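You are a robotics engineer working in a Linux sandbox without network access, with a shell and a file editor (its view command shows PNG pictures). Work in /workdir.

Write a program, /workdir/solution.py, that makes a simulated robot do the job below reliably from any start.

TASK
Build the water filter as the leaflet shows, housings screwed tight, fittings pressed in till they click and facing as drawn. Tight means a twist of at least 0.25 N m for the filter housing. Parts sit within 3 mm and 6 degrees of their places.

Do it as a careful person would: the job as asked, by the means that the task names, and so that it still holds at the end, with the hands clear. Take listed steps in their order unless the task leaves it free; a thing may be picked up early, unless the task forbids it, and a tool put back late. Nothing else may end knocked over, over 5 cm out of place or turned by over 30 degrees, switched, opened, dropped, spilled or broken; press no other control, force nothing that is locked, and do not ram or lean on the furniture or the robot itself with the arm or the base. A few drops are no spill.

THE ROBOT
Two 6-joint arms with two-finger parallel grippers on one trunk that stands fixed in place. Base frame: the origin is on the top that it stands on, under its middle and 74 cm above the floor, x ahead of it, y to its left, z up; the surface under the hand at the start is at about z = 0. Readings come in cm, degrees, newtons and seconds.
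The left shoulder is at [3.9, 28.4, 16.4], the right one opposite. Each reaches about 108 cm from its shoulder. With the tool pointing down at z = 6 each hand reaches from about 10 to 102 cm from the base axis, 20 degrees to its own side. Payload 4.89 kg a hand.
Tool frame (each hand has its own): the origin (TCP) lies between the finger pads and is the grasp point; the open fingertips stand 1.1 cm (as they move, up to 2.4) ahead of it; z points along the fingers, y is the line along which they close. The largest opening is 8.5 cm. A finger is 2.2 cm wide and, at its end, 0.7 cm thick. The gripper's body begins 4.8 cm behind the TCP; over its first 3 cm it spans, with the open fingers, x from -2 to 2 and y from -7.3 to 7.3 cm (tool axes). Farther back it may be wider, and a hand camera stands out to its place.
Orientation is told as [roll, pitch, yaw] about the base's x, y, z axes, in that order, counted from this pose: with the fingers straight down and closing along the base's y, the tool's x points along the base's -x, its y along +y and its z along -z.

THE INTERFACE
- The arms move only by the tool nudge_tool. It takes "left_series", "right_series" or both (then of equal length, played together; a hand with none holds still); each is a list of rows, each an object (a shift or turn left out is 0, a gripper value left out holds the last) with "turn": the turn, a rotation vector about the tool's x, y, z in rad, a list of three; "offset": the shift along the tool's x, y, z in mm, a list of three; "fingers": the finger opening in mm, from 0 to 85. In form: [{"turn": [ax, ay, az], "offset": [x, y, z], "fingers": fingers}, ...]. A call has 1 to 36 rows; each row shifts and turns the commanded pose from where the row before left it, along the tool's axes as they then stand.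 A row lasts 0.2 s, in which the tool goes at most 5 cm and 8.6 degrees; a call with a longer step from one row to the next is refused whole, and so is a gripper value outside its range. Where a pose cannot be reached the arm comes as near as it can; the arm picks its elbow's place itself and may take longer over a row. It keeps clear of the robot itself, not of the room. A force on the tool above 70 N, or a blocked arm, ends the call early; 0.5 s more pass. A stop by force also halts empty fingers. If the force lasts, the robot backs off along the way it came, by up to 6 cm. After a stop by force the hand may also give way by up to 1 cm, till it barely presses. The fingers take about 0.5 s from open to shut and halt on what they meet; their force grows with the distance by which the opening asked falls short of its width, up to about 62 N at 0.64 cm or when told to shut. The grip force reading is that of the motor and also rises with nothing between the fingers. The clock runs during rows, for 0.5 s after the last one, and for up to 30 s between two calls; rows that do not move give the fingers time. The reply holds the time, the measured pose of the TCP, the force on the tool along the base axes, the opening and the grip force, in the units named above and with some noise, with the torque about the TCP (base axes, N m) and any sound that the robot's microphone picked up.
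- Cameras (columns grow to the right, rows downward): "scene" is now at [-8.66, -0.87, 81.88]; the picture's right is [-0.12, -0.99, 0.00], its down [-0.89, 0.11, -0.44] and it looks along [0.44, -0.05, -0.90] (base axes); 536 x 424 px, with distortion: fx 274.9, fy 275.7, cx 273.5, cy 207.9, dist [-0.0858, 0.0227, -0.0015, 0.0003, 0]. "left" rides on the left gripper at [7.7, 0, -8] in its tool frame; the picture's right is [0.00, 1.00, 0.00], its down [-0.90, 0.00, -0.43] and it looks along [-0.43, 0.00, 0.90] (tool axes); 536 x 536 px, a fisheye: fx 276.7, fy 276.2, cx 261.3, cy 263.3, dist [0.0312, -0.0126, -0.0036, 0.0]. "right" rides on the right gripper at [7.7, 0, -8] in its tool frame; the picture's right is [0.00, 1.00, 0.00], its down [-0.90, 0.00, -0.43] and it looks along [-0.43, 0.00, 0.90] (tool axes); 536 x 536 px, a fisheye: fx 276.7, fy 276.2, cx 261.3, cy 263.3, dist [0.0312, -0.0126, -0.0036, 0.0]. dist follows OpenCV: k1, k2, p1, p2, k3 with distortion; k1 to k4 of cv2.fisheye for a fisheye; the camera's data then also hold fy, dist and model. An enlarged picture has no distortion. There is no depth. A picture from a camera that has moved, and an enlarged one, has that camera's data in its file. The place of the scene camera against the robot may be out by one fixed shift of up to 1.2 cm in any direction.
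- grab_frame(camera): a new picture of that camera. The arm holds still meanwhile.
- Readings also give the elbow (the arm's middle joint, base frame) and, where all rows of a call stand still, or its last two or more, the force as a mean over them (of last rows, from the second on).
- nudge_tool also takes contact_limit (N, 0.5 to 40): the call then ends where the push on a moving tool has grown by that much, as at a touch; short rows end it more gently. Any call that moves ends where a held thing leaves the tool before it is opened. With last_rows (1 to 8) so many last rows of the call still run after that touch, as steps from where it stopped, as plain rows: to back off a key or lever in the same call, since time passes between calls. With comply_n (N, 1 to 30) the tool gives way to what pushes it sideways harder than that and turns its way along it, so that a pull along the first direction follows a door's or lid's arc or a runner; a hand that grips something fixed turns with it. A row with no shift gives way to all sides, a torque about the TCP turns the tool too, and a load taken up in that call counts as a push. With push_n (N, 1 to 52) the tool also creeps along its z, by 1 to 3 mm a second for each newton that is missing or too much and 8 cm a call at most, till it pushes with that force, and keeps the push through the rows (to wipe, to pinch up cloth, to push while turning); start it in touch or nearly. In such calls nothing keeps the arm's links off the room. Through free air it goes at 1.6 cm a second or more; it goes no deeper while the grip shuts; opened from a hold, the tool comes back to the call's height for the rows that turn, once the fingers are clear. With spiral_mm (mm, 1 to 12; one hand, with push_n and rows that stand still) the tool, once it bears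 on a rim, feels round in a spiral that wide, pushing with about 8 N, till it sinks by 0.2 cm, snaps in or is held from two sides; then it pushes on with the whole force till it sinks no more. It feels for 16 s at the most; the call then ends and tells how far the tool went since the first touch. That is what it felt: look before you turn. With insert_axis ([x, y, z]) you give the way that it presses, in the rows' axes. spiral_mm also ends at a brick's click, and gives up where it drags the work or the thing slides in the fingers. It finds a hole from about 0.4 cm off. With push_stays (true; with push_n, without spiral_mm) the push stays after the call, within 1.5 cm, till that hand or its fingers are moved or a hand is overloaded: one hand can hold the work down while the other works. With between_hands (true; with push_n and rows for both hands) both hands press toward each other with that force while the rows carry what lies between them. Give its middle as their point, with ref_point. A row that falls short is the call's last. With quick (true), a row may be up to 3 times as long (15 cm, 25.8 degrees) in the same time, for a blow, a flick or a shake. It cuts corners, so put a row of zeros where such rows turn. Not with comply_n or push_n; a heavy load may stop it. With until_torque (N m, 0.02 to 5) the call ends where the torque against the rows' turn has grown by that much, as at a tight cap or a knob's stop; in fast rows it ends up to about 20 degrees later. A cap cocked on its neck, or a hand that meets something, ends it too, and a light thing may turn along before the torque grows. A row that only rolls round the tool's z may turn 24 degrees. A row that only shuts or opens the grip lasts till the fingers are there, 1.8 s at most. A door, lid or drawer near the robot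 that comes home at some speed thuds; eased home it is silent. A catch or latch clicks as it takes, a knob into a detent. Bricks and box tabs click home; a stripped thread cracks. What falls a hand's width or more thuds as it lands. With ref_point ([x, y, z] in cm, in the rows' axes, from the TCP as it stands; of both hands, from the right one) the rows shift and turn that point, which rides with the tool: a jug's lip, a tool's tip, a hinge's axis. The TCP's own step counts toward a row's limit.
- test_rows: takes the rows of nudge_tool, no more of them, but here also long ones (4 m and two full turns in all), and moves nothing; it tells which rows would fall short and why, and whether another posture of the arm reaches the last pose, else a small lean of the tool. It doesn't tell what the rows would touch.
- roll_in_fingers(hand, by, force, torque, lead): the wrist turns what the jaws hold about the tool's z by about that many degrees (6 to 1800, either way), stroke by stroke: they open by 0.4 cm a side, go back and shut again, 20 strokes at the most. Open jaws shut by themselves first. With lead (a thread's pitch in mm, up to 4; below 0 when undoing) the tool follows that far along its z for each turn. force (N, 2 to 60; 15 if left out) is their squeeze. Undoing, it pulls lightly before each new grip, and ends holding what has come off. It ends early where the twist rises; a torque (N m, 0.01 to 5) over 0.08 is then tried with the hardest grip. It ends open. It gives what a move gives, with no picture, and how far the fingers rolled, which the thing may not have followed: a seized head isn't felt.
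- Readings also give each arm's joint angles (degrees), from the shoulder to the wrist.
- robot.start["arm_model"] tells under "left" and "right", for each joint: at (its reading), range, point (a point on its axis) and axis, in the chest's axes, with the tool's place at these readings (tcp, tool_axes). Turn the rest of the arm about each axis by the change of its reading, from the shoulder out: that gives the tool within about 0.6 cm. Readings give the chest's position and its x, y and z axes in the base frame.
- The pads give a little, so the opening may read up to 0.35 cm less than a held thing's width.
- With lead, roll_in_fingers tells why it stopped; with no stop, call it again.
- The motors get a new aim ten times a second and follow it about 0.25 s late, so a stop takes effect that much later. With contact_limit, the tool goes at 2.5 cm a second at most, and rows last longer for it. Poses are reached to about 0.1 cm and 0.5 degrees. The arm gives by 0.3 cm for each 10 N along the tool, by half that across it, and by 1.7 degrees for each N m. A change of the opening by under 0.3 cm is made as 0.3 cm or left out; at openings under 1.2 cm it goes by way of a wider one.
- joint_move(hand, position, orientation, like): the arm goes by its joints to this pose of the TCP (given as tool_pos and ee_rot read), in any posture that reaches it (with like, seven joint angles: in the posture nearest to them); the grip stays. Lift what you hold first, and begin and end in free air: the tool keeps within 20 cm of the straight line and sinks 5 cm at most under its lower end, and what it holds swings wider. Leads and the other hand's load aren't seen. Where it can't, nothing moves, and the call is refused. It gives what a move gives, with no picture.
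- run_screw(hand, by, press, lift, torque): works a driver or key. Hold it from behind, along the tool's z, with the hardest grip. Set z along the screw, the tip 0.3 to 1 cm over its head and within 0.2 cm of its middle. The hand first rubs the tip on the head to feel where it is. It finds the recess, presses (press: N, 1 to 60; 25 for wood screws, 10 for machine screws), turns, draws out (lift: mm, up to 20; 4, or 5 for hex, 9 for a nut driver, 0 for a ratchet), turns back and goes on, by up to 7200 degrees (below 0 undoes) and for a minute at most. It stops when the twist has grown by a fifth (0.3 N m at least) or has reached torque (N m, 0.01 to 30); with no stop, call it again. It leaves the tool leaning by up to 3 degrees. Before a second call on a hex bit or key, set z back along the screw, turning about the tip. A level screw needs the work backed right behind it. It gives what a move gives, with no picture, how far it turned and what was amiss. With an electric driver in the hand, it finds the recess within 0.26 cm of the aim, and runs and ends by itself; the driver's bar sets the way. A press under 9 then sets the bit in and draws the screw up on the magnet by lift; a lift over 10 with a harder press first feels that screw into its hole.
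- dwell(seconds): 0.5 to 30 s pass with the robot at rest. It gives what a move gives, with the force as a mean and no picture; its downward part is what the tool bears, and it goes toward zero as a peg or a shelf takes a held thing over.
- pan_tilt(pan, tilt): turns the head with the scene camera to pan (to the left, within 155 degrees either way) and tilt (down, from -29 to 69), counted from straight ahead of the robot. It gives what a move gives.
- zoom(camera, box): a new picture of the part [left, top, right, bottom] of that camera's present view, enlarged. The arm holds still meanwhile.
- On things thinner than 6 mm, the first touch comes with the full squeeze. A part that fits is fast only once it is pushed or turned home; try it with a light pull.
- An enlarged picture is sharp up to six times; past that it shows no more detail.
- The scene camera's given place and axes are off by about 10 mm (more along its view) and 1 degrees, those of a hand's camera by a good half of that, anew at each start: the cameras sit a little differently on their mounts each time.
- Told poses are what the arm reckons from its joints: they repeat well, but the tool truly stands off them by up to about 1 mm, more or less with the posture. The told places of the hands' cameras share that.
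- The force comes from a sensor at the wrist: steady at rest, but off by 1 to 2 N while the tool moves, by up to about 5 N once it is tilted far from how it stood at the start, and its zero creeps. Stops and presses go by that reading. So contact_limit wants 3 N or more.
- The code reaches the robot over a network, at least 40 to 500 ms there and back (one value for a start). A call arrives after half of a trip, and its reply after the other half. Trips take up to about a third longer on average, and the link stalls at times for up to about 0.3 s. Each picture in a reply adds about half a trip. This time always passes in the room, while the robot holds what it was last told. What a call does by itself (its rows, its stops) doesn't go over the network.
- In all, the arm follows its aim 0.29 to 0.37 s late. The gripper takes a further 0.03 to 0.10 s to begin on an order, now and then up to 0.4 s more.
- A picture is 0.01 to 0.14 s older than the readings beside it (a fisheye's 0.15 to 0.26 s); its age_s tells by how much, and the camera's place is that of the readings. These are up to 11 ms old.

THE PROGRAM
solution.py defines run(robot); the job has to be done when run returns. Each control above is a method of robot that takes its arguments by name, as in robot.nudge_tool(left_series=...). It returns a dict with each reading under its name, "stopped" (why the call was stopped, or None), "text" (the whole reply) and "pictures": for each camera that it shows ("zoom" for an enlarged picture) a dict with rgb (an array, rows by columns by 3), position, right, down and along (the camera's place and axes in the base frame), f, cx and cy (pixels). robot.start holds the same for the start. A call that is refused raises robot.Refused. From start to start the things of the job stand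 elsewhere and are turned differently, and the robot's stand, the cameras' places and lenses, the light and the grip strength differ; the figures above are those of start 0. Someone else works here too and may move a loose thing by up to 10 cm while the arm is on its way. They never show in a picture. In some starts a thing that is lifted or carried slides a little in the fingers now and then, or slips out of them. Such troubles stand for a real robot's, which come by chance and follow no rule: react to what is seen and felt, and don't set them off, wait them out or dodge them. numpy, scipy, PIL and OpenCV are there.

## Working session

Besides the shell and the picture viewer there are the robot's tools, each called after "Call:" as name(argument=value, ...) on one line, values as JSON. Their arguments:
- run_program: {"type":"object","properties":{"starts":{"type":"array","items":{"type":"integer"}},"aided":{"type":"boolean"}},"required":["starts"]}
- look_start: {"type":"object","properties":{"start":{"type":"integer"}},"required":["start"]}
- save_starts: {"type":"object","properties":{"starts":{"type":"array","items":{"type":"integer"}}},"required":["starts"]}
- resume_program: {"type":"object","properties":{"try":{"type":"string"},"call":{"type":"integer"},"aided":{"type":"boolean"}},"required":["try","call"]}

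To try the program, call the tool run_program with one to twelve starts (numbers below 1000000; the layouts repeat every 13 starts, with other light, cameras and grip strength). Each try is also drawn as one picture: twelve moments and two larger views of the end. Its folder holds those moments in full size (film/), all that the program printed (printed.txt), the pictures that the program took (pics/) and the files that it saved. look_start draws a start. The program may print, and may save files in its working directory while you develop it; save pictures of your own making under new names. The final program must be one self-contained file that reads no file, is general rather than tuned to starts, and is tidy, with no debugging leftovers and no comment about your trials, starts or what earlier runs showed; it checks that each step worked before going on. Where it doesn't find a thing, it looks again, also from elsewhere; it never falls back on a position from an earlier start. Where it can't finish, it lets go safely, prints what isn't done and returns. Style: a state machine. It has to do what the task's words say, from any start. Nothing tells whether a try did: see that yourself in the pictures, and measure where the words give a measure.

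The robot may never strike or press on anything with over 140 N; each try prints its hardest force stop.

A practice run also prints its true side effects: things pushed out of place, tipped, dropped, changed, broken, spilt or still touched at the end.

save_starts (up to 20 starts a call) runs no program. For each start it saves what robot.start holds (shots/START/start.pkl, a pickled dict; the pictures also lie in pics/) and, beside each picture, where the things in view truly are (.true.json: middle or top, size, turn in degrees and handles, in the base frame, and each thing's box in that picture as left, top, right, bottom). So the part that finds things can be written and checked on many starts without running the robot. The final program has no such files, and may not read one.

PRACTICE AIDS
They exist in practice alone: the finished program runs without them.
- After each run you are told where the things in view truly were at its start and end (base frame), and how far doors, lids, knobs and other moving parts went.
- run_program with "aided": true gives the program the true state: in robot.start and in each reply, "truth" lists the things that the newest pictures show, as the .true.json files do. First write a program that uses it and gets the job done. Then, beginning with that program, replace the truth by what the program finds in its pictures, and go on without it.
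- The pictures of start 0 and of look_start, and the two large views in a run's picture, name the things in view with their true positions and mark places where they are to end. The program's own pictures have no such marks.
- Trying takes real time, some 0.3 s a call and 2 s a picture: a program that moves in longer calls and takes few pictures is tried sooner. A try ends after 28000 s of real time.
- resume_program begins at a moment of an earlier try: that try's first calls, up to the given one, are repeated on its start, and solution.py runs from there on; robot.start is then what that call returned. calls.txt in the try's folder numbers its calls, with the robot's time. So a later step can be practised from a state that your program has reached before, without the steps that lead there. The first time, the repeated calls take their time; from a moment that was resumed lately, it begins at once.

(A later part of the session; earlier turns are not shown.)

```bash
cd /workdir; cat src/40_arm.py src/50_motion.py
```

```text
# ------------------------------------------------------------------------------------ the arms

DOWN = np.diag([-1.0, 1.0, -1.0])
PAD_LENGTH, PAD_HALF_WIDTH, WIDEST = 3.75, 1.1, 8.5
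ROW_SHIFT, ROW_TURN, ROWS_PER_CALL, FINEST_STEP = 4.6, 8.2, 36, 0.1


def fingertip(opening):
    """How far the fingertips stand ahead of the TCP."""
    return np.sqrt(5.715 ** 2 - (opening / 2 - 0.535) ** 2) - 3.265


def pad_marks(opening):
    """The lines of the finger pads that show sharply to the hand's own camera."""
    lines = np.array([[(1.1, 0.145, -3.6), (1.1, 0.145, -0.4)], [(1.1, 0.655, -3.4), (1.1, 0.655, -0.5)],
                      [(-1.1, 0, -3.5), (-1.1, 0, -0.5)], [(1.1, 0.1, -0.3), (1.1, 0.6, -0.3)],
                      [(1.1, 0.2, -3.69), (1.1, 0.6, -3.69)]]) + (0, opening / 2, fingertip(opening))
    return Shape(lines=np.vstack([lines, lines * (1, -1, 1)]), step=0.06)


class Gripper:
    """The gripper at one opening: as a shape that hides things, and as balls that may not touch any."""

    _known = {}

    @classmethod
    def at(cls, opening):
        opening = round(float(np.clip(opening, 0, WIDEST)) * 20) / 20
        if opening not in cls._known:
            cls._known[opening] = cls(opening)
        return cls._known[opening]

    def __init__(self, opening):
        y, tip = opening / 2, fingertip(opening)
        knuckle, pivot = np.array([0, y + 0.8, tip - 4.5]), np.array([0, 1.3, -8.0])
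        elbow = np.array([0, y + 2.75, tip - 5.25])
        crank = np.array([0, np.interp(opening, (0, 4, 8.5), (5.8, 6.3, 6.6)), -6.5 - 0.29 * opening])
        pad = [(x, y + dy, tip - dz, 0) for x in (-1.1, -0.37, 0.37, 1.1) for dy in (0, 0.7)
               for dz in (0, 0.55, 1.2, 2.0, 2.9, PAD_LENGTH)]
        finger = [(x, y + 1.35, tip - dz, 0) for x in (-0.8, 0, 0.8) for dz in (0.75, 1.5, 2.4, 3.3)]
        for start, end, count, spread in ((knuckle, pivot, 6, (-1.3, 0, 1.3)), (knuckle, elbow, 3, (-0.7, 0.7)),
                                          (elbow, crank, 5, (-0.6, 0.6))):
            for k, centre in enumerate(np.linspace(start, end, count)):
                finger += [np.r_[centre + X * x * (0.65 if k == 0 else 1), 0.65] for x in spread]
        finger += [(0, 1, -6.4, 1.6), (0, 2.4, -8.5, 2.1), (-3.9, 0.8, -9.9, 1.7), (-3.9, 0.8, -11.3, 1.7),
                   (8.2, 0.9, -10.2, 1.95), (2.3, 1.6, -11.7, 1.3), (-2.3, 1.6, -11.7, 1.3)]
        half = np.vstack([pad, finger])
        self.balls = np.vstack([half, half * (1, -1, 1, 1), [(5.3, 0, -12, 1)],
                                [(0, 0, z, 4) for z in (-13.5, -16, -19, -22)]])
        self.hull = self.balls[(self.balls[:, 3] > 1) | (np.arange(len(self.balls)) % 3 == 0)]
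        self.on_pad = np.zeros(len(self.balls), bool)
        self.on_pad[:len(pad)] = self.on_pad[len(half):len(half) + len(pad)] = True
        boxes = [box((-1.15, s * y, tip - PAD_LENGTH - 0.5), (1.15, s * (y + 1.4), tip)) for s in (-1, 1)]
        boxes.append(box((-2, -2.6, -11), (2, 2.6, -4.8)))
        tubes = [tube((a + X * x) * (1, s, 1), (b + X * x) * (1, s, 1), 0.75) for s in (-1, 1)
                 for a, b, x in ((knuckle, pivot, 1.25), (knuckle, pivot, 0), (knuckle, elbow, 0.7), (elbow, crank, 0.6))]
        self.shape = Shape(tubes, boxes)


class Trouble(Exception):
    """A step did not go as planned."""


class Link:
    """The line to the robot. It keeps the newest readings and notes when a click is heard."""

    def __init__(self, robot):
        self.robot, self.readings, self.clicked = robot, robot.start, False

    def call(self, tool, **arguments):
        try:
            reply = getattr(self.robot, tool)(**arguments)
        except self.robot.Refused as refusal:
            raise Trouble(f'{tool} was refused: {refusal}') from refusal
        if 'left_tool_pos' in reply:
            self.readings = reply
        self.clicked |= any(sound in str(reply.get('heard')) for sound in ('snap', 'click'))
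        return reply


class Arm:
    """One arm: its readings, its kinematics, and moves along given poses."""

    def __init__(self, link, side):
        self.link, self.side = link, side
        start = link.robot.start
        model, self.real = start['arm_model'][side], [0, 1, 3, 4, 5, 6]
        chest = pose(start['chest position'], np.array(start['chest axes']).T)
        self.points = carry(chest, model['point'])[self.real]
        self.axes = unit(np.array(model['axis'])[self.real] @ chest[:3, :3].T)
        self.zero, self.limits = np.array(model['at'])[self.real], np.array(model['range'])[self.real] + (5, -5)
        self.home = chest @ pose(model['tcp'], Rotation.from_matrix(np.array(model['tool_axes']).T).as_matrix())
        p, a = self.points, self.axes
        self.wrist = p[5] + a[5] * ((p[4] - p[5]) @ a[5])
        self.roll_sense = np.sign(a[5] @ self.home[:3, 2])
        self.outward = 1 if side == 'left' else -1
        self.aim = self.T
        self.camera = Camera(side, start['pictures'][side])
        self.mount = inverse(self.T) @ told_pose(start['pictures'][side])

    def reading(self, name):
        return np.array(self.link.readings[f'{self.side}_{name}'], float)

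    @property
    def T(self):
        return pose(self.reading('tool_pos'), Rotation.from_euler('xyz', self.reading('ee_rot'), True).as_matrix() @ DOWN)

    @property
    def q(self):
        return self.reading('joint angles')[self.real]

    @property
    def width(self):
        return float(self.reading('grip_width'))

    def joints(self, T, margin=0.0):
        """The joint angles for a tool pose in the arm's usual posture; None if it can't be taken."""
        p, a = self.points, self.axes
        G = T @ inverse(self.home)
        wrist = carry(G, self.wrist)
        out, offset = (wrist - p[0]) * (1, 1, 0), (self.wrist - p[0]) @ a[1]
        if np.linalg.norm(out) < abs(offset) + 3:
            return None
        lean = np.degrees(np.arccos(offset / np.linalg.norm(out)))
        t0 = angle_about(a[0], a[1], out) - lean * np.sign(angle_about(a[0], a[1], self.wrist - p[0]))
        back = turn(a[0], -t0)
        wrist, R = p[0] + back @ (wrist - p[0]), back @ G[:3, :3]
        hinge = cross(a[1], R @ a[5])
        if np.linalg.norm(hinge) < 0.25:
            return None
        bend = angle_about(a[1], a[4], unit(hinge) * np.sign(a[4] @ cross(a[1], a[5])))
        level = turn(a[1], bend)
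        t4 = angle_about(a[4], a[5], level.T @ R @ a[5])
        t5 = angle_about(a[5], a[4], turn(a[4], -t4) @ level.T @ R @ a[4])
        upper, fore, span = (v - a[1] * (v @ a[1]) for v in
                             (p[2] - p[1], p[3] - p[2], wrist + level @ (p[3] - self.wrist) - p[1]))
        cos = (span @ span - upper @ upper - fore @ fore) / (2 * np.linalg.norm(upper) * np.linalg.norm(fore))
        if abs(cos) > 0.97:
            return None
        rest = angle_about(a[1], upper, fore)
        fold = np.sign(rest) * np.degrees(np.arccos(cos)) - rest
        t1 = angle_about(a[1], upper + turn(a[1], fold) @ fore, span)
        q = self.zero + [t0, t1, fold * np.sign(a[2] @ a[1]), (bend - t1 - fold) * np.sign(a[3] @ a[1]), t4, t5]
        middle = self.limits.mean(axis=1)
        q = middle + wrap(q - middle)
        return q if ((q > self.limits[:, 0] + margin) & (q < self.limits[:, 1] - margin)).all() else None

    def bones(self, q):
        """The links as (start, end, radius), from the foot to the wrist."""
        p, frames, G = self.points, [], np.eye(4)
        for point, axis, degrees in zip(p, self.axes, q - self.zero):
            G = G @ pivoted(np.eye(4), turn(axis, degrees), point)
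            frames.append(G)
        shoulder, elbow, forearm, hinge, wrist = (carry(frames[k], v) for k, v in
                                                  ((0, p[1]), (1, p[2]), (2, p[3]), (3, p[4]), (4, self.wrist)))
        upper = carry(frames[1], p[2] + self.axes[1] * ((p[1] - p[2]) @ self.axes[1]))
        return [(p[0] * (1, 1, 0), p[0], 7.0), (p[0], shoulder, 7.0), (shoulder, upper, 6.0), (upper, elbow, 6.5),
                (elbow, forearm, 4.6), (forearm + 2.6 * unit(forearm - hinge), hinge, 4.6),
                (hinge + 1.5 * unit(hinge - wrist), wrist, 4.6)]

    def links(self, q):
        return Shape([tube(a - r * unit(b - a), b + r * unit(b - a), r) for a, b, r in self.bones(q)]), np.eye(4)

    def pieces(self):
        """The arm and its gripper as they now stand, as (shape, pose)."""
        return [self.links(self.q), (Gripper.at(self.width).shape, self.T)]

    def rolled(self, T, last_joint):
        """T turned about the tool's z so that the last joint stands at that angle."""
        q = self.joints(T, -11)
        return None if q is None else T @ flat_pose(0, 0, (last_joint - q[5]) * self.roll_sense)

    def line(self, A, B, fineness=1):
        """Closely spaced poses on the straight way from A to B, on which the last joint stays within its range."""
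        qa, qb = self.joints(A, -11), self.joints(B, -11)
        if qa is None or qb is None:
            return None
        lean = turn_vector(swing(A[:3, 2], B[:3, 2]))
        n = fineness * int(1 + max(np.linalg.norm(B[:3, 3] - A[:3, 3]) / 1.5, np.linalg.norm(lean) / 2.5, abs(qb[5] - qa[5]) / 2.5))
        poses = []
        for s in np.arange(1, n) / n:
            R = Rotation.from_rotvec(lean * s, True).as_matrix() @ A[:3, :3]
            poses.append(self.rolled(pose(A[:3, 3] + s * (B[:3, 3] - A[:3, 3]), R), qa[5] + s * (qb[5] - qa[5])))
            if poses[-1] is None:
                return None
        if max(turn_between(*pair) for pair in zip([A] + poses, poses + [B])) > ROW_TURN:
            return self.line(A, B, 2 * fineness) if fineness < 4 else None
        return poses + [B]

    def rows(self, poses, opening=None):
        rows, last = [], self.aim
        for T in poses:
            step = inverse(last) @ T
            rows.append({'offset': (10 * step[:3, 3]).tolist(), 'turn': np.radians(turn_vector(step[:3, :3])).tolist()})
            if opening is not None:
                rows[-1]['fingers'] = 10 * float(np.clip(opening, 0, WIDEST))
            last = T
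        return rows

    def play(self, poses, opening=None, **options):
        """Moves through the poses, one row each. Returns why it ended early, or None."""
        for k in range(0, len(poses), ROWS_PER_CALL):
            batch = poses[k:k + ROWS_PER_CALL]
            reply = self.link.call('nudge_tool', **{self.side + '_series': self.rows(batch, opening)}, **options)
            stopped = reply['stopped'] or ('out of reach' if 'out of reach' in reply['text'] else None)
            self.aim = self.T if stopped or 'push_n' in options else batch[-1]
            if stopped:
                return stopped
        return None

    def straight(self, T, stride=2.5, rest=0, **options):
        """A short straight move, followed by `rest` rows of standing still."""
        A = self.aim
        spin = turn_vector(A[:3, :3].T @ T[:3, :3])
        n = int(max(np.linalg.norm(T[:3, 3] - A[:3, 3]) / stride, np.linalg.norm(spin) / ROW_TURN)) + 1
        poses = [pose(A[:3, 3] + s * (T[:3, 3] - A[:3, 3]), A[:3, :3] @ Rotation.from_rotvec(spin * s, True).as_matrix())
                 for s in np.arange(1, n + 1) / n]
        return self.play(poses + [T] * rest, **options)

    def feel(self, T, force, stride=0.5):
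        """Moves straight towards T until the tool meets that force. Returns how far from T it ended."""
        self.straight(T, stride, contact_limit=force)
        return np.linalg.norm(self.T[:3, 3] - T[:3, 3])

    def settle(self, T, point=(0, 0, 0)):
        """Moves to a pose close by in free air, and makes up for what is left over at a point of the tool."""
        for _ in range(3):
            now = self.T
            miss = carry(T, point) - carry(now, point)
            rough = turn_between(now, T) > 0.7
            if not rough and np.abs(miss).max() < 0.62 * FINEST_STEP:
                break
            self.aim = now
            if self.straight(T if rough else shifted(now, np.round(miss / FINEST_STEP) * FINEST_STEP), rest=1):
                raise Trouble('the hand met something while taking aim')
        self.aim = T

    def spin(self, degrees, step, **options):
        """Rolls the tool about its own axis. Returns why it ended early, or None."""
        angles = np.linspace(0, degrees, 2 + int(abs(degrees) / step))[1:]
        for k in range(0, len(angles), ROWS_PER_CALL):
            start = self.aim @ flat_pose(0, 0, -angles[k - 1] if k else 0)
            stopped = self.play([start @ flat_pose(0, 0, a) for a in angles[k:k + ROWS_PER_CALL]], **options)
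            if stopped:
                return stopped
        return None

    def fingers(self, opening):
        self.play([self.aim], opening)


def bone_balls(bones):
    return np.vstack([np.c_[np.linspace(a, b, n), np.full(n, r)] for a, b, r in bones
                      for n in [2 + int(np.linalg.norm(b - a) / r + 0.01)]])


def bone_gap(balls, bones):
    """The least distance between balls and bones."""
    start, end, radius = (np.array(v) for v in zip(*bones))
    span, sight = end - start, balls[:, None, :3] - start
    part = np.clip((sight * span).sum(axis=2) / (span * span).sum(axis=1), 0, 1)
    return (np.linalg.norm(sight - part[..., None] * span, axis=2) - radius - balls[:, 3:]).min()


def paced(start, poses, strides):
    """Picks from closely spaced poses those that make rows of at most the given strides."""
    rows, last = [], start
    for T, ahead, stride in zip(poses, poses[1:], strides):
        if np.linalg.norm((ahead - last)[:3, 3]) > stride or turn_between(last, ahead) > ROW_TURN:
            rows.append(T)
            last = T
    return rows + poses[-1:]


# ------------------------------------------------------------------------ moving among things

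MAST = Shape([tube((0, 0, 0), (0, 0, 5), 5.0), tube((-3.5, 0, 10), (-11, 0, 80), 3.0)], [box((-8, -2.5, 4), (3, 2.5, 13))])
UNSEEN = Shape(boxes=[box((23, -60, 0), (60, 60, 19))])
GRIPPER_COVER = Shape([tube((2, 0, -24), (2, 0, 4), 10)])
WAY_MARGIN, LINK_MARGIN = 1.8, 2.0
CLEAR_SIGHT = turn(Y, -12) @ Z


def share_in_sight(eye, shape, T, bodies):
    points = carry(T, shape.skin()[::max(1, len(shape.skin()) // 24), :3])
    hidden = np.zeros(len(points), bool)
    for other, place in bodies:
        back = inverse(place)
        hidden |= other.first_hit(carry(back, eye), carry(back, points)) < 0.98
    return 1 - hidden.mean()


class World:
    """What is known about the table: the filter base, the boards, the parts, and the room around."""

    def __init__(self):
        self.base, self.leaflet, self.boards, self.things, self.room = None, None, {}, [], []

    def bodies(self, *without):
        fixed = [(BOARDS[side], T) for side, T in self.boards.items()] + [(BASE, self.base)]
        return fixed + [thing.body for thing in self.things if thing not in without]

    def loose(self, kind=None):
        return [thing for thing in self.things if not thing.seat and kind in (None, thing.kind)]

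    def missing(self):
        """How many parts of each kind have no known place."""
        counts = {kind: kind.count - sum(thing.kind is kind for thing in self.things) for kind in KINDS.values()}
        return {kind: count for kind, count in counts.items() if count}

    def move_base(self, T):
        """Takes a new pose for the base, and with it for the parts that sit in it."""
        for thing in self.things:
            if thing.seat:
                thing.T = T @ inverse(self.base) @ thing.T
        self.base = T

    def set_room(self, *covers):
        """Shuts off the leaflet's stand, the walls with the window sill, and the covers."""
        left, right = max(self.boards['left'][1, 3] + 28.5, 56.5), self.boards['right'][1, 3] - 45
        walls = [box((-50, left, 0), (100, 120, 150)), box((-50, left - 3, 45), (100, 120, 51)),
                 box((-50, -120, 0), (100, right, 150)), box((self.leaflet[0, 3] + 18, -120, 0), (120, 120, 150))]
        self.room = [(Shape(boxes=[box((-1, -22.5, -2), (16, 22.5, 31))]), self.leaflet)]
        self.room += [(shape, np.eye(4)) for shape in (Shape(boxes=walls), *covers)]


class Hand(Arm):
    """An arm that finds its own way among the things, with or without a load.

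    Only one hand works at a time; the other one waits in its parking place."""

    def __init__(self, link, side, world):
        super().__init__(link, side)
        self.world, self.other, self.dice = world, None, np.random.default_rng(0)
        self.held, self.grip, self.firm_grip, self.held_width = None, None, None, 0.0
        self.parking = pose((48, 36 * self.outward, 46), DOWN)
        self.parked = [self.links(self.joints(self.parking)), (GRIPPER_COVER, self.parking)]

    def link_gaps(self, poses, margin=0.0):
        """How far the arm keeps from the room and the robot at each pose; None if one can't be taken."""
        hull, links, own = Gripper.at(WIDEST).hull, [], []
        for T, gripper in zip(poses, posed(hull, poses)):
            q = self.joints(T, margin)
            if q is None:
                return None
            bones = self.bones(q)
            links.append(np.vstack([bone_balls(bones[2:]), gripper]))
            own.append(min(bone_gap(gripper, bones[:3] + bones[4:5]), bone_gap(bone_balls(bones[5:]), bones[:3])))
        links = np.array(links)
        links_only = gaps(links[:, :-len(hull)], self.world.bodies(self.held)).min(axis=1)
        room = gaps(links, self.world.room + [(MAST, np.eye(4))] + self.other.parked, table=False).min(axis=1)
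        return np.minimum(np.minimum(own, links_only), room)

    def can_take(self, poses):
        found = self.link_gaps(poses, 1.5)
        return found is not None and found.min() >= LINK_MARGIN

    def tool_gaps(self, poses):
        """How far the gripper and its load keep from the things at each pose."""
        balls = Gripper.at(self.width).balls
        if self.held:
            balls = np.vstack([balls, posed(self.held.kind.shape.skin(), [self.grip])[0]])
        return gaps(posed(balls, poses), self.world.bodies(self.held) + self.world.room).min(axis=1)

    @staticmethod
    def corners(A, B):
        """Lists of corners for a way from A to B, the low and direct ones first."""
        low, high = sorted((A[2, 3], B[2, 3]))
        yield []
        for height in np.r_[np.arange(low + 3, high, 4), high + np.array([0, 2.5, 5, 8, 12, 16, 21, 27])]:
            if height < 52:
                yield [raised(T, height - T[2, 3]) for T in (A, B) if T[2, 3] < height]
        for height, x in itertools.product((24, 34, 42), (32, 40, 48)):
            start, end = (raised(T, max(height, high) - T[2, 3]) for T in (A, B))
            yield [start, shifted(start, X * (x - A[0, 3])), shifted(end, X * (x - B[0, 3])), end]

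    def way_out(self, T, is_clear):
        """Corners from T to an upright pose in the open, found by trying short random steps; empty if there are none."""
        side = self.outward * np.clip(self.outward * T[1, 3], -5, 32)
        goal = self.rolled(pose((40, side, 38), DOWN), np.clip(self.joints(T, -11)[5], -150, 150))
        paths, grown = [[T]], True
        for _ in range(250):
            last = paths[-1][-1]
            for rest in ([raised(last, max(30 - last[2, 3], 1)), goal], [goal]) if grown else ():
                if is_clear([last] + rest):
                    return paths[-1] + rest
            path = paths[self.dice.integers(len(paths))]
            twist = np.r_[self.dice.normal(0, 3, 3) + Z - path[-1][:3, 2], self.dice.normal(0, 0.12, 3)]
            step = twisted(path[-1], twist, path[-1][:3, 3])
            grown = is_clear([path[-1], step])
            paths += [path + [step]] if grown else []
        return []

    def routes(self, A, B):
        """Clear ways from A to B, each as the poses of its rows: the plain ones, then winding ones with less room."""
        ends, link_ends = self.tool_gaps([A, B]), self.link_gaps([A, B], -11)
        if link_ends is None:
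            return
        link_need = min(LINK_MARGIN, link_ends.min() - 0.3)

        def rows(stops, widening=0.04):
            found = []
            for start, end in zip(stops, stops[1:]):
                poses = self.line(start, end)
                if poses is None:
                    return []
                places, free = np.array(poses)[:, :3, 3], self.tool_gaps(poses)
                need = np.minimum(*(gap - 0.15 + widening * np.linalg.norm(places - T[:3, 3], axis=1) for gap, T in zip(ends, (A, B))))
                links = self.link_gaps(poses) if (free >= np.minimum(need, WAY_MARGIN)).all() else None
                if links is None or links.min() < link_need:
                    return []
                found += paced(start, poses, np.clip(1.2 * np.minimum(free, links + 0.5), 1.5, ROW_SHIFT))
                found += [end] if free[-1] < WAY_MARGIN and end is not B else []
            return found

        yield from filter(None, (rows([A] + via + [B], 0.15) for via in self.corners(A, B)))
        for _ in range(2):
            tail = self.way_out(B, rows)
            head = tail and self.way_out(A, rows)
            yield from filter(None, [head and rows(head + tail[::-1])])

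    def travel(self, T, patience=4, guarded=True):
        """Goes to T by a clear way, feeling its way at a low end. Returns False, without moving, if there is none."""
        self.aim = self.T
        for rows in itertools.islice(self.routes(self.aim, T), patience):
            probe = [rows[k] for k in np.unique(np.linspace(0, len(rows) - 1, ROWS_PER_CALL).round().astype(int))]
            if 'fall short' not in self.link.call('test_rows', **{self.side + '_series': self.rows(probe)})['text']:
                near = [T[2, 3] < 20 and np.linalg.norm((row - T)[:3, 3]) < 6 for row in rows].count(True)
                stopped = (self.play(rows[:-near]) or self.play(rows[-near:] + [T], contact_limit=12) if near and guarded
                           else self.play(rows + [T] * 2))
                if stopped:
                    raise Trouble(f'the move ended early: {stopped}')
                return True
        return False

    def go(self, T):
        if not self.travel(T, 12):
            raise Trouble('there is no clear way')

    def park(self):
        if np.linalg.norm(self.T[:3, 3] - self.parking[:3, 3]) > 1:
            self.go(self.parking)

    def has_load(self):
        return self.held is not None and self.width > self.held_width - 0.3

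    def let_go(self, spare, distance):
        """Opens the fingers by `spare` and draws the hand back along its own axis."""
        self.fingers(max(self.width, self.held_width if self.held else 0) + spare)
        self.held = None
        self.straight(backed(self.aim, distance), 1.0, rest=1)

    def picture(self, point, width):
        """An enlarged picture of what lies round the point, placed by the tool's own reading."""
        part = self.camera.box_around(self.T @ self.mount, point, width)
        reply = self.link.call('zoom', camera=self.side, box=part)
        if self.held:
            self.held.T = self.T @ self.grip
        return View(self.camera, reply['pictures']['zoom'], self.T @ self.mount, self.pieces() + self.other.pieces())

    def look(self, point, distance, width, count, earlier=(), subject=None, rolling=0.0, along=(0, 0, 0)):
        """Adds pictures of the point to the earlier views, each from another side, until there are `count`.

        With a subject (shape, pose, bodies around it), it prefers places from which little of that is
        hidden; with `rolling`, places in which the camera is rolled differently; with `along`, a sight that way."""
        views = list(earlier)
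        for _ in range(count - len(views)):
            offers, now = [], self.q
            for lean, azimuth in [(0, 0)] + [(18, a) for a in range(0, 360, 60)] + [(34, a) for a in range(0, 360, 30)]:
                sight = turn(Z, azimuth) @ turn(Y, lean) @ -Z
                worth = min([angle(sight, point - view.eye) for view in views] + [45]) if views else -0.5 * lean
                worth += 70 * share_in_sight(point - distance * sight, *subject) if subject else 0
                worth += 40 * abs(sight @ along)
                for roll, more in itertools.product(range(0, 360, 45), (0, 8)):
                    R = turn(Z, roll) @ DOWN
                    R = swing(R @ CLEAR_SIGHT, sight) @ R
                    T = pose(point - (distance + more) * sight - R @ self.mount[:3, 3], R)
                    q = self.joints(T, 5)
                    if q is not None:
                        novelty = min([angle(R[:, 1], view.T[:3, 0]) for view in views] + [120])
                        effort = 0.07 * np.abs(q - now).max() + 0.1 * angle(R[:, 2], -Z) + 2 * more
                        offers.append((effort - worth - rolling * novelty, len(offers), T))
            clear = (T for _, _, T in sorted(offers) if self.tool_gaps([T])[0] > 3 and self.can_take([T]))
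            if not any(self.travel(T, guarded=False) for T in itertools.islice(clear, 6)):
                raise Trouble('there is no place to look from')
            views.append(self.picture(point, width))
        return views
```

```bash
cd /workdir; cat src/30_vision.py src/35_finding.py
```

```text
# --------------------------------------------------------------------------------------- vision

EDGE_STRENGTH, UNKNOWN, TRIES_PER_PLACE = 0.06, np.uint8(30), 6
PAINTS = {  # from the logarithms of red / green, blue / green and green, against the camera's white
    'red': lambda r, b, g: (r - 0.38) / 0.15,
    'blue': lambda r, b, g: np.minimum(b - r - 0.3, b - 0.05) / 0.2,
    'green': lambda r, b, g: np.minimum(-r - 0.2, -b - 0.12) / 0.12,
    'black': lambda r, b, g: np.minimum((-g - 0.65) / 0.3, (0.3 - np.hypot(r - 0.03, b + 0.03)) / 0.1),
    'white': lambda r, b, g: np.minimum((g + 1.2) / 0.35, (0.33 - np.hypot(r - 0.03, b + 0.05)) / 0.1),
    'bluish': lambda r, b, g: (b - r - 0.02) / 0.15,
    'brass': lambda r, b, g: np.minimum(-b - 0.45, r + 0.05) / 0.15,
    'clear': lambda r, b, g: np.minimum((g + 1.2) / 0.3, np.minimum(b - r + 0.28, 0.55 - b + r) / 0.18),
    'metal': lambda r, b, g: np.minimum(0.4 - np.abs(r), 0.3 - b) / 0.12,
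    'wood': lambda r, b, g: (r - b - 0.2) / 0.15,
    'any': lambda r, b, g: np.ones_like(g),
}


class Camera:
    """What has been learnt about one camera: how it sits off its told place, and its white."""

    def __init__(self, name, lens):
        self.name, self.lens = name, lens
        self.fix = np.eye(4)
        self.white = np.maximum(np.percentile(lens['rgb'].reshape(-1, 3), 85, axis=0), 20.0)

    def box_around(self, told, point, width):
        """The part of the full picture that shows a ball of that width around the point."""
        lens = self.lens
        centre = carry(inverse(told @ self.fix), point)
        a = np.linspace(0, 2 * np.pi, 12, endpoint=False)[:, None]
        rim = centre + width / 2 * (np.cos(a) * across(centre) + np.sin(a) * cross(unit(centre), across(centre)))
        off = np.linalg.norm(rim[:, :2], axis=1)
        theta = np.minimum(np.arctan2(off, rim[:, 2]), 1.0)
        r = theta if lens['model'] == 'fisheye' else np.tan(theta)
        r = r * (1 + lens['dist'][0] * r ** 2 + lens['dist'][1] * r ** 4)
        pixels = unit(rim[:, :2]) * r[:, None] * (lens['f'], lens['fy']) + (lens['cx'], lens['cy'])
        middle, half = (pixels.min(axis=0) + pixels.max(axis=0)) / 2, max(np.ptp(pixels, axis=0).max() / 2, 45)
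        limit = np.array(lens['rgb'].shape[1::-1])
        half = np.minimum(half, limit / 2)
        middle = np.clip(middle, half, limit - half)
        return [int(v) for v in np.r_[middle - half, middle + half]]


def told_pose(picture):
    axes = np.array([picture['right'], picture['down'], picture['along']]).T
    return pose(picture['position'], Rotation.from_matrix(axes).as_matrix())


class View:
    """An enlarged picture, with the camera's told pose and the pieces of the robot (shape, pose) that may stand in it."""

    def __init__(self, camera, picture, told, robot_pieces):
        self.camera, self.told, self.robot_pieces, self.rgb = camera, told, robot_pieces, picture['rgb']
        self.f, self.middle = picture['f'], np.array([picture['cx'], picture['cy']])
        self.limit = np.array(self.rgb.shape[1::-1]) - 1
        self.tones = cv2.GaussianBlur(np.log(self.rgb.astype(np.float32) + 16), (0, 0), 0.9)
        self.cache = {}

    @property
    def T(self):
        return self.told @ self.camera.fix

    @property
    def eye(self):
        return self.T[:3, 3]

    def project(self, points):
        local = carry(inverse(self.T), points)
        return local[..., :2] / np.maximum(local[..., 2:], 0.1) * self.f + self.middle

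    def on_plane(self, pixels, height):
        """The points at that height which show at the pixels."""
        flat = (np.asarray(pixels, float) - self.middle) / self.f
        ray = np.concatenate([flat, np.ones(flat.shape[:-1] + (1,))], axis=-1) @ self.T[:3, :3].T
        return self.eye + ray * (height - self.eye[2]) / np.minimum(ray[..., 2:], -1e-3)

    def inside(self, pixels, border=3):
        return ((pixels > border) & (pixels < self.limit - border)).all(axis=-1)

    def hidden(self, points, others=()):
        """Which points lie behind the robot or behind one of the other bodies (shape, pose)."""
        behind = np.zeros(len(points), bool)
        for shape, T in list(others) + self.robot_pieces:
            back = inverse(T)
            behind |= shape.first_hit(carry(back, self.eye), carry(back, points), -0.05) < 0.999
        return behind

    def edge_planes(self, blur):
        """For each of eight directions, how near each pixel is to a clear edge that runs that way."""
        key = round(2 * blur) / 2
        if key not in self.cache:
            gx, gy = (cv2.Sobel(self.tones, cv2.CV_32F, k, 1 - k) / 4 for k in (1, 0))
            xx, yy, xy = (np.sum(a * b, axis=2) for a, b in ((gx, gx), (gy, gy), (gx, gy)))
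            way, strength = 0.5 * np.arctan2(2 * xy, xx - yy), np.sqrt(np.hypot(xx - yy, 2 * xy))
            pixels, step = self.pixels(), np.dstack([np.cos(way), np.sin(way)])
            ridge = (strength >= sample(strength, pixels + step)) & (strength >= sample(strength, pixels - step))
            clear = ridge * strength ** 2 / (strength ** 2 + (1.5 * EDGE_STRENGTH) ** 2)
            planes, skip = [], 1 + int(key / 4)
            for k in range(8):
                plane = (clear * np.exp(-(np.sin(way - k * np.pi / 8) / 0.4) ** 4)).astype(np.float32)
                plane = cv2.dilate(plane, np.ones((skip, skip)))[skip // 2::skip, skip // 2::skip]
                for axis in (0, 1):
                    plane = np.max([np.roll(plane, d, axis) * np.float32(np.exp(-0.5 * (d * skip / key) ** 2))
                                    for d in range(-int(2 * key / skip), int(2 * key / skip) + 1)], axis=0)
                planes.append(self.masked(cv2.resize(plane, clear.shape[::-1])))
            self.cache[key] = np.array(planes)
        return self.cache[key]

    def paint_plane(self, paint):
        """How well each pixel fits a paint."""
        if paint not in self.cache:
            red, green, blue = np.moveaxis(self.tones - np.log(self.camera.white + 16), 2, 0)
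            fits = np.clip(PAINTS[paint](red - green, blue - green, green), 0, 1)
            self.cache[paint] = self.masked(fits.astype(np.float32))
        return self.cache[paint]

    def pixels(self):
        return np.dstack(np.meshgrid(*(np.arange(n + 1, dtype=np.float32) for n in self.limit)))

    def masked(self, plane):
        """The plane in per cent, with a frame round it; the frame and whatever the robot covers tell nothing."""
        if 'robot' not in self.cache:
            coarse = self.pixels()[4::8, 4::8]
            covered = self.hidden(self.on_plane(coarse, 0).reshape(-1, 3)).reshape(coarse.shape[:2])
            self.cache['robot'] = cv2.resize(np.uint8(covered), plane.shape[::-1]) > 0
        return np.pad(np.where(self.cache['robot'], UNKNOWN, np.uint8(100 * plane + 0.5)), 1, constant_values=UNKNOWN)

    def indices(self, places, offsets):
        """Where each offset from each place shows, as indices into a framed plane."""
        places = carry(inverse(self.T), places).astype(np.float32)[:, None]
        offsets = (offsets @ self.T[:3, :3]).astype(np.float32)
        scale = np.float32(self.f) / np.maximum(places[..., 2] + offsets[:, 2], np.float32(1))
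        column, row = (np.clip((places[..., k] + offsets[:, k]) * scale + np.float32(self.middle[k] + 1.5),
                               0, int(self.limit[k]) + 2).astype(np.int32) for k in (0, 1))
        return row * int(self.limit[0] + 3) + column


def sample(image, pixels):
    pixels = np.asarray(pixels, np.float32)
    return cv2.remap(image, pixels[..., 0], pixels[..., 1], cv2.INTER_LINEAR, borderMode=cv2.BORDER_REPLICATE)


class Outline:
    """The lines of a shape that show in a view, as points in the shape's frame.

    side is 1 or -1 where a line parts the shape from what lies behind it (the sign tells on which
    side the shape is), and 0 on inner lines."""

    def __init__(self, view, shape, T, others=()):
        self.view = view
        eye = carry(inverse(T), view.eye)
        points, along = shape.contour(eye)
        normal = cross(along, unit(points - eye))
        keep = (np.linalg.norm(normal, axis=1) > 0.15) & view.inside(view.project(carry(T, points)))
        keep[keep] = shape.opaque.first_hit(eye, points[keep], 0.025) > 1
        self.expected = max(keep.sum(), 1)
        keep[keep] = ~view.hidden(carry(T, points[keep]), others)
        self.points, self.along = points[keep], along[keep]
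        nudge = 0.16 * unit(normal[keep])
        self.side = (np.isfinite(shape.first_hit(eye, self.points - nudge)).astype(int)
                     - np.isfinite(shape.first_hit(eye, self.points + nudge)))

    def match(self, T, reach, tint=None):
        """Looks across each line for the nearest clear edge, about `reach` far.

        With a tint (weights of red, green and blue), an outer line only takes an edge at which the
        tint is higher on the shape's side. Returns the points, the directions in which they have
        to move, how far, and how clear the edge was."""
        view, points = self.view, carry(T, self.points)
        if not len(points):
            return points, points, np.zeros(0), np.zeros(0)
        normal = unit(cross(self.along @ T[:3, :3].T, points - view.eye))
        pixels = view.project(points)
        forward = unit(view.project(points + 0.01 * self.along @ T[:3, :3].T) - pixels)
        stride = (view.project(points + 0.01 * normal) - pixels) / 0.01
        sideways = forward[:, ::-1] * (1, -1)
        scale = (stride * sideways).sum(axis=1)
        sideways, scale = sideways * np.sign(scale)[:, None], np.abs(scale)
        spread = np.maximum(reach * scale, 1.2)[:, None]
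        half = int(min(2.5 * spread.max(), 70)) + 3
        steps = np.arange(-half, half + 1.0)
        line = pixels[:, None] + sideways[:, None] * steps[:, None]
        tones = sum(sample(view.tones, line + shift * forward[:, None]) for shift in (-1.7, 0, 1.7)) / 3
        rise = tones[:, 2:] - tones[:, :-2]
        strength = np.linalg.norm(rise, axis=2)
        peak = (strength[:, 1:-1] >= strength[:, 2:]) & (strength[:, 1:-1] > strength[:, :-2])
        clear = peak * strength[:, 1:-1] ** 2 / (strength[:, 1:-1] ** 2 + EDGE_STRENGTH ** 2)
        if tint is not None:
            agrees = -self.side[:, None] * (rise[:, 1:-1] @ unit(tint)) / (strength[:, 1:-1] + 1e-6)
            clear = clear * np.where(self.side[:, None] == 0, 1, np.clip(0.4 + 2.5 * agrees, 0.1, 1))
        rows = np.arange(len(points))
        best = (clear * np.exp(-0.5 * (steps[2:-2] / spread) ** 2)).argmax(axis=1)
        before, here, after = (strength[rows, best + k] for k in range(3))
        offset = steps[2:-2][best] + np.clip((after - before) / np.maximum(4 * here - 2 * (before + after), 1e-6), -1, 1)
        weight = clear[rows, best] * np.exp(-0.5 * (offset / (1.5 * spread[:, 0])) ** 2)
        return points, normal, offset / scale, weight


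def robust_solve(lever, miss, weight, reach, stiffness, drift):
    """The step that best moves edge points by `miss`, against springs that hold the unknowns at home."""
    step = np.zeros(lever.shape[1])
    for width in (2.0, 1.0, 0.6):
        w = weight / (1 + ((miss - lever @ step) / (width * reach)) ** 2) / max(reach, 0.08) ** 2
        step = np.linalg.solve(lever.T @ (w[:, None] * lever) + np.diag(stiffness),
                               lever.T @ (w * miss) - stiffness * drift)
    return step


def fit(shape, T, views, reaches, slack, others=(), tint=None, axes=None):
    """Moves a shape until its lines lie on the edges of the views.

    slack tells how far it may be off: three shifts and three turns, along the given axes."""
    axes = np.eye(3) if axes is None else axes
    stiffness = 4 / (np.array(slack, float) * np.repeat([1, np.pi / 180], 3) + 1e-6) ** 2
    drift = np.zeros(6)
    for reach in reaches:
        outlines = [Outline(view, shape, T, others) for view in views]
        for _ in range(2):
            points, normal, miss, weight = map(np.concatenate, zip(*(o.match(T, reach, tint) for o in outlines)))
            centre = carry(T, shape.centre)
            lever = np.c_[normal @ axes, cross(points - centre, normal) @ axes]
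            step = robust_solve(lever, miss, weight, reach, stiffness, drift)
            drift += step
            T = twisted(T, np.r_[axes @ step[:3], axes @ step[3:]], centre)
    return T


def agreement(shape, T, views, others=(), tint=None, reach=0.05):
    """The share of a shape's visible lines that lie on edges, and the share that is visible."""
    outlines = [Outline(view, shape, T, others) for view in views]
    weight = np.concatenate([o.match(T, reach, tint)[3] for o in outlines])
    worth = np.concatenate([np.where(o.side == 0, 0.5, 1) for o in outlines])
    return weight @ worth / (worth.sum() + 5), len(weight) / sum(o.expected for o in outlines)


def refit(shape, T, views, slack, others=()):
    """Fits a shape that is known to within a few mm. Returns its agreement and its pose.

    If much of it shows and yet it fits badly, the fit is tried from places round about as well."""
    found = []
    for shift in [0 * Z, *ring(0 * Z, Z, 0.2)[::2], *ring(0 * Z, Z, 0.45)]:
        seen = fit(shape, shifted(T, shift), views, [0.15, 0.08, 0.05, 0.03], slack, others)
        on_edges, visible = agreement(shape, seen, views, others)
        found.append((on_edges - 0.1 * np.linalg.norm((seen - T)[:3, 3]), seen))
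        if on_edges > 0.76 or (visible < 0.2 and len(found) == 1):
            break
    return max(found, key=lambda pair: pair[0])


def painted(shape, T, views, paint, others=(), points=None):
    """The share of a shape's visible bulk, or of the given points on its outside, that has the paint."""
    found = []
    for view in views:
        seen = carry(T, shape.core() if points is None else points[shape.first_hit(carry(inverse(T), view.eye), points, 0.05) > 1])
        seen = seen[view.inside(view.project(seen)) & ~view.hidden(seen, others)]
        found.append(view.paint_plane(paint).ravel()[view.indices(seen, np.zeros((1, 3)))].ravel())
    found = np.concatenate(found)
    return (found.sum() / 100 + 0.8) / (len(found) + 2)


def search(shape, paint, attitudes, places, views, tolerance, count):
    """The poses, among all attitudes at all places, at which the views look most like the shape."""
    edges, paints = np.zeros((2, len(attitudes), len(places)), np.float32)
    side = 0.4 * np.linalg.norm(views[0].eye - places.mean(axis=0))
    block = np.unique((places[:, :2] - places[:, :2].min(axis=0)) // side, axis=0, return_inverse=True)[1].ravel()
    for view in views:
        planes = view.edge_planes(max(tolerance * view.f / np.linalg.norm(view.eye - places.mean(axis=0)), 1.5))
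        for chosen in (np.flatnonzero(block == k) for k in range(block.max() + 1)):
            middle = places[chosen].mean(axis=0)
            for k, A in enumerate(attitudes):
                eye = carry(inverse(A), view.eye - middle)
< truncated lines 273-301 >
..., span, yaws, tolerance, paint='any', count=3):
    """Finds a flat-lying shape within `span` of T. Returns its agreement and its pose."""
    attitudes = [pose(R=turn(Z, yaw) @ T[:3, :3]) for yaw in yaws]
    places = grid(T[:2, 3] - span, T[:2, 3] + span, 1.2 * tolerance, T[2, 3])
    slack = (2 * tolerance, 2 * tolerance, 0.01, 0.01, 0.01, 3)
    found = [fit(shape, T, views, tolerance * np.array([1, 0.5, 0.25]), slack)
             for T in search(shape, paint, attitudes, places, views, tolerance, count)]
    return max(((agreement(shape, T, views, reach=tolerance / 4)[0] * painted(shape, T, views, paint), T) for T in found),
               key=lambda pair: pair[0])


def facing(base, view):
    """The base's pose or that pose turned end for end, whichever has the black dot where it shows."""
    dots = carry(base, [(dx, side * 3.7 + dy, SLAB_TOP) for side in (-1, 1) for dx in (-0.2, 0.2) for dy in (-0.2, 0.2)])
    front, back = sample(view.tones, view.project(dots)[None]).reshape(2, -1).mean(axis=1)
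    return base if front < back else base @ flat_pose(0, 0, 180)


def adjust(camera, base, sights, reaches, anchors=None):
    """Moves the camera on its mount, and the base on the table, until the sights agree with the pictures.

    A sight is (view, shape, pose), with no pose for the base. With anchors (for each sight, where the
    shape stands before the camera), these take the place of the pictures."""
    stiffness, drift = 4 / np.r_[4, 4, 0.2, [1.0] * 3, [0.02] * 3] ** 2, np.zeros(9)
    for reach in np.repeat(reaches, 2):
        levers, misses, weights = [], [], []
        for k, (view, shape, known) in enumerate(sights):
            T = base if known is None else known
            outline = Outline(view, shape, T)
            points, normal, miss, weight = outline.match(T, reach)
            if anchors:
                miss, weight = ((carry(view.T @ anchors[k], outline.points) - points) * normal).sum(axis=1), weight * 0 + 1
            on_base = np.c_[normal[:, :2], cross(points - base[:3, 3], normal)[:, 2]] * (known is None)
            levers.append(np.c_[on_base, -normal @ view.T[:3, :3], -cross(points - view.eye, normal) @ view.T[:3, :3]])
            misses.append(miss)
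            weights.append(weight)
        step = robust_solve(np.vstack(levers), np.concatenate(misses), np.concatenate(weights), reach, stiffness, drift)
        drift += step
        base = twisted(base, np.r_[step[:2], 0, 0, 0, step[2]], base[:3, 3])
        camera.fix = camera.fix @ twisted(np.eye(4), step[3:], np.zeros(3))
    return base


def calibrate(camera, base, views, pad_view, pads, tool):
    """Finds how a hand's camera sits on its mount, from views of the base and of the finger pads.

    Returns the base's pose, and how well the worse of the two then agrees with the pictures."""
    camera.fix = np.eye(4)
    base = facing(spot(BASE, base, views[:1], 4, range(-8, 9, 2), 0.3)[1], views[0])
    seen = [spot(BASE, base, [view], 3, range(-4, 5, 2), 0.3)[1] for view in views]
    anchors = [inverse(view.T) @ fit(BASE, T, [view], [0.15, 0.1], (1, 1, 1, 1, 1, 2)) for view, T in zip(views, seen)]
    sights = [(view, BASE, None) for view in views]
    base = adjust(camera, adjust(camera, seen[0], sights, [1, 0.3], anchors), sights, [0.15, 0.08])
    places = carry(tool, grid((-1, -1), (1, 1), 0.04))
    seen = [fit(pads, T, [pad_view], [0.05, 0.03], (0.2, 0.2, 0.5, 0.1, 0.1, 0.5), axes=tool[:3, :3])
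            for T in search(pads, 'any', [pose(R=tool[:3, :3])], places, [pad_view], 0.04, 6)]
    seen = [base] * len(views) + [max(seen, key=lambda T: agreement(pads, T, [pad_view], reach=0.02)[0])]
    sights.append((pad_view, pads, tool))
    base = adjust(camera, base, sights, [0.2], [inverse(view.T) @ T for (view, _, _), T in zip(sights, seen)])
    base = adjust(camera, base, sights, [0.08, 0.05, 0.04])
    top = carry(base, [(x, y, SLAB_TOP) for x in (-11.7, -4.25, 4.25, 11.7) for y in (-3.5, 0, 3.5)])
    camera.white = np.percentile(np.vstack([sample(view.rgb, view.project(top)[None])[0] for view in views]), 60, axis=0)
    return base, min(agreement(BASE, base, views)[0], agreement(pads, tool, [pad_view], reach=0.02)[0])


# --------------------------------------------------------------------------- finding the parts

FOUND = 0.5
SPINS = np.array([flat_pose(0, 0, yaw) for yaw in range(0, 360, 15)])


class Kind:
    """A sort of part.

    rests are the ways (tilt, spin about its own axis) in which it tends to lie, marks are (paint,
    points) on its outside, and lookalikes are moves in its own frame that hardly change its outline.
    faces are (middle, normal, has a spot) of two ends that only a spot in the middle of one tells apart."""

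    def __init__(self, name, shape, paint, count, rests, tint=None, marks=(), lookalikes=(), faces=(),
                 is_round=True, reversible=False):
        self.name, self.shape, self.paint, self.count, self.tint = name, shape, paint, count, tint
        self.rests, self.marks, self.lookalikes, self.faces = rests, marks, lookalikes, faces
        self.is_round, self.reversible = is_round, reversible
        self.tolerance = float(np.clip(0.08 * shape.size, 0.2, 0.35))

    def resting(self, R):
        """The part turned by R, with its middle over the origin and its lowest point at height 0."""
        return pose(-np.r_[(R @ self.shape.centre)[:2], (self.shape.skin()[:, :3] @ R[2]).min()], R)

    def attitudes(self, any_way=False):
        """The attitudes that are worth a try in a search."""
        step = np.clip(np.degrees(3 * self.tolerance / self.shape.size), 10, 30) * (1.3 if any_way else 1)
        rests, found = self.rests, []
        if any_way:
            leans = np.linspace(0, 180, 1 + 2 * int(np.ceil(90 / step)))
            rests = [(lean, spin) for lean in leans[leans <= (90 if self.reversible else 180)]
                     for spin in ([0] if self.is_round or lean % 180 == 0 else np.arange(0, 360, 45))]
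        for lean, spin in rests:
            span = 180 if self.reversible and lean == 90 else 360
            count = max(1, round(span / step * (np.sin(np.radians(lean)) if self.is_round else 1)))
            found += [self.resting(turn(Z, yaw) @ turn(Y, lean) @ turn(Z, spin))
                      for yaw in np.linspace(0, span, count, endpoint=False)]
        return found

    def stances(self, T):
        """All poses that put the part just where T puts it."""
        if not self.is_round:
            return T[None]
        if tilt(T) > 1:
            T = T @ flat_pose(0, 0, angle_about(T[:3, 2], T[:3, 1], cross(Z, T[:3, 2])))
        ends = [T, T @ end_for_end(self.shape.centre)] if self.reversible and tilt(T) > 45 else [T]
        return np.concatenate([end @ SPINS for end in ends])

    def likeness(self, T, views, others):
        """How well the part at T fits the views: about 0.75 where it is, under 0.45 where it isn't."""
        on_edges, visible = agreement(self.shape, T, views, others, self.tint)
        score = on_edges * min(1, 0.35 + painted(self.shape, T, views, self.paint, others)) * min(1, 0.6 + visible)
        for paint, points in self.marks:
            score *= min(1, 0.7 + 0.5 * painted(self.shape, T, views, paint, others, points))
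        for view, (middle, normal, has_spot) in itertools.product(views, self.faces):
            rings = carry(T, [ring(middle, normal, radius) for radius in (0.1, 0.25, 0.8)])
            if unit(view.eye - carry(T, middle)) @ T[:3, :3] @ normal > 0.3 and not view.hidden(rings[2], others).any():
                tones = sample(view.tones, view.project(rings)).mean(axis=2)
                contrast = np.percentile(np.abs(tones[:2] - np.median(tones[2])), 80)
                score *= 1 - 0.2 * abs(has_spot - np.clip((contrast - 0.14) / 0.2, 0, 1))
        return score

    def score(self, T, views, others):
        """The likeness of a loose part, which cannot lie within the others."""
        return self.likeness(T, views, others) * (1 - clash((self.shape, T), others)) ** 2

    def refine(self, T, views, others):
        """The part that the views show near T."""
        slack = [2 * self.tolerance] * 3 + [np.degrees(2 * self.tolerance / self.shape.size)] * 3
        T = fit(self.shape, T, views, [self.tolerance, self.tolerance / 2, 0.1, 0.06, 0.04], slack, others, self.tint)
        return Thing(self, T, self.score(T, views, others))

    def best_reading(self, thing, views, others):
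        """The thing, or the lookalike of it that fits better, set straight if it stands."""
        rivals = sorted((thing.T @ move for move in self.lookalikes), key=lambda T: -self.score(T, views, others))
        thing = max([thing] + [self.refine(T, views, others) for T in rivals[:3]], key=lambda t: t.score)
        T = thing.T @ end_for_end(self.shape.centre) if self.reversible and tilt(thing.T) > 90 else thing.T
        if tilt(T) < 2 + 4 / self.shape.size:
            T = pivoted(T, swing(T[:3, 2], Z), carry(T, self.shape.centre))
            level = min((0, BOARD_TOP, RAIL_TOP, SLAB_TOP), key=lambda z: abs(z - T[2, 3]))
            if abs(level - T[2, 3]) < (0.35 if self.reversible else 0.1):
                T = raised(T, level - T[2, 3])
            T = fit(self.shape, T, views, [0.1, 0.05], (0.3, 0.3, 0, 0, 0, 3), others, self.tint)
        return Thing(self, T, thing.score)


class Thing:
    """One part, with the tool poses that failed on it.

    In the filter it has a seat and may have been turned; once it has been pressed, `pressed` tells whether that went all the way."""

    def __init__(self, kind, T, score):
        self.kind, self.T, self.score = kind, T, score
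        self.failed, self.seat, self.pressed, self.turned = [], None, None, 0.0

    @property
    def centre(self):
        return carry(self.T, self.kind.shape.centre)

    @property
    def body(self):
        return self.kind.shape, self.T


def end_for_end(point, axis=Y, degrees=180):
    return pivoted(np.eye(4), turn(axis, degrees), np.array(point, float))


RED, BLUE, GREEN, DARK = (1, -0.8, -0.3), (-1, -0.3, 0.8), (-1, 0.4, -0.1), (-1, -1, -1)
STANDING, LYING, UPSIDE_DOWN, DIAL = (0, 0), (90, 0), (180, 0), np.array([0, 0, 4.2])
KINDS = {kind.name: kind for kind in (
    Kind('gasket', GASKET, 'red', 3, [STANDING], RED, reversible=True),
    Kind('white cartridge', CARTRIDGE, 'white', 1, [STANDING, LYING], reversible=True),
    Kind('black cartridge', CARTRIDGE, 'black', 1, [STANDING, LYING], DARK, reversible=True),
    Kind('green cartridge', CARTRIDGE, 'green', 1, [STANDING, LYING], GREEN, reversible=True),
    Kind('plug', PLUG, 'blue', 3, [(lean, 0) for lean in (0, 20, 42, 65, 95, 122, 150, 180)], BLUE,
         lookalikes=[end_for_end((0, 0, 0.95), axis) for axis in (X, Y)]),
    Kind('housing', HOUSING, 'clear', 3, [STANDING, UPSIDE_DOWN, (80, 0), LYING, (100, 0)],
         lookalikes=[end_for_end(HOUSING.centre)]),
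    Kind('gauge', GAUGE, 'any', 1, [STANDING, LYING, (90, 180)], is_round=False,
         marks=[('brass', ring(1.8 * Z, Z, 0.67))], faces=[(DIAL + 0.85 * X, X, True), (DIAL - 0.85 * X, -X, False)],
         lookalikes=[end_for_end(DIAL, X, a) @ flat_pose(0, 0, b) for a in range(0, 360, 15) for b in (0, 180)]),
    Kind('elbow', ELBOW, 'white', 1, [STANDING, (90, 90), (90, -90)], is_round=False,
         marks=[('bluish', ring((2.96, 0, 3.03), X, 0.61))], lookalikes=[end_for_end((0, 0, 3.03), X - Z)]),
    Kind('knob', KNOB, 'blue', 1, [(lean, 0) for lean in range(0, 181, 30)], BLUE,
         faces=[(0 * Z, -Z, True), (2 * Z, Z, False)], lookalikes=[end_for_end(KNOB.centre)]),
    Kind('collar', COLLAR, 'metal', 1, [STANDING], reversible=True),
    Kind('spout', SPOUT, 'any', 1, [STANDING, (90, 90), (90, -90)], is_round=False))}


def clash(body, bodies):
    """The share of a body that lies in the table or in other bodies. A loose part counts as solid throughout."""
    shape, T = body
    points = carry(T, np.vstack([shape.skin()[:, :3], shape.core()]))
    depth = -points[:, 2]
    for other, place in bodies:
        depth = np.maximum(depth, -other.distance(carry(inverse(place), points), not len(other.boxes)))
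    return np.clip((depth - 0.12) / 0.12, 0, 1).mean()


def resting_places(kind, world, views, centre, span):
    """Points near the centre, on the table, the boards and the base, over which the views show the part's paint."""
    shape, table = kind.shape, grid(centre[:2] - span, centre[:2] + span, 1.2 * kind.tolerance)
    on_board = (BOARD_TOP, RAIL_TOP) if shape.extent[2] < 0.6 else (BOARD_TOP + 0.1,)
    bare, places = np.ones(len(table), bool), []
    for T, half, heights in [(T, (12, 12), on_board) for T in world.boards.values()] + [(world.base, (17, 4.8), [SLAB_TOP])]:
        outside = (np.abs(carry(inverse(T), table)[:, :2]) - half).max(axis=1)
        bare &= outside > -0.4 * shape.size
        places += [table[outside < 0.5] + Z * height for height in heights]
    places = np.vstack(places + [table[bare]])
    radius = shape.bore.min() + 0.2 if shape.bore.min() > 1 else 0.4 * shape.extent.min()
    heights = np.unique(np.round([carry(A, shape.centre)[2] for A in kind.attitudes()]))
    offsets = np.vstack([ring(z * Z, Z, radius)[::2] for z in heights])
    seen = sum(view.inside(view.project(places)).astype(int) for view in views)
    paint = sum(view.paint_plane(kind.paint).ravel()[view.indices(places, offsets)].max(axis=1) > 60 for view in views)
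    return places[(seen >= 2) & (paint >= 2)]


def detect(wanted, world, zones, any_way=False, instead_of=None):
    """Looks for the wanted parts {kind: how many} in the zones (views, centre, span), and returns those found.

    instead_of is a known thing that is being looked for anew."""
    known, offers, found = world.bodies(instead_of) + world.room, [], []
    for (views, centre, span), (kind, count) in itertools.product(zones, wanted.items()):
        places = resting_places(kind, world, views, centre, span)
        seeds = [instead_of.T] if instead_of else []
        if len(places):
            seeds += search(kind.shape, kind.paint, kind.attitudes(any_way), places, views, kind.tolerance, 6 + 6 * count)
        offers += [(kind.refine(T, views, known), views) for T in seeds if clash((kind.shape, T), known) < 0.5]
    while offers:
        best, views = max(offers, key=lambda offer: offer[0].score)
        thing = best.kind.best_reading(best, views, known)
        if thing.score < FOUND:
            break
        found.append(thing)
        known.append(thing.body)
        offers = [(other, views) for other, views in offers if other is not best and other.score > FOUND - 0.15
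                  and sum(t.kind is other.kind for t in found) < wanted[other.kind]
                  and np.linalg.norm(other.centre - thing.centre) > 1.5]
        for other, views in offers:
            if np.linalg.norm(other.centre - thing.centre) < 15:
                other.score = other.kind.score(other.T, views, known)
    return found
```

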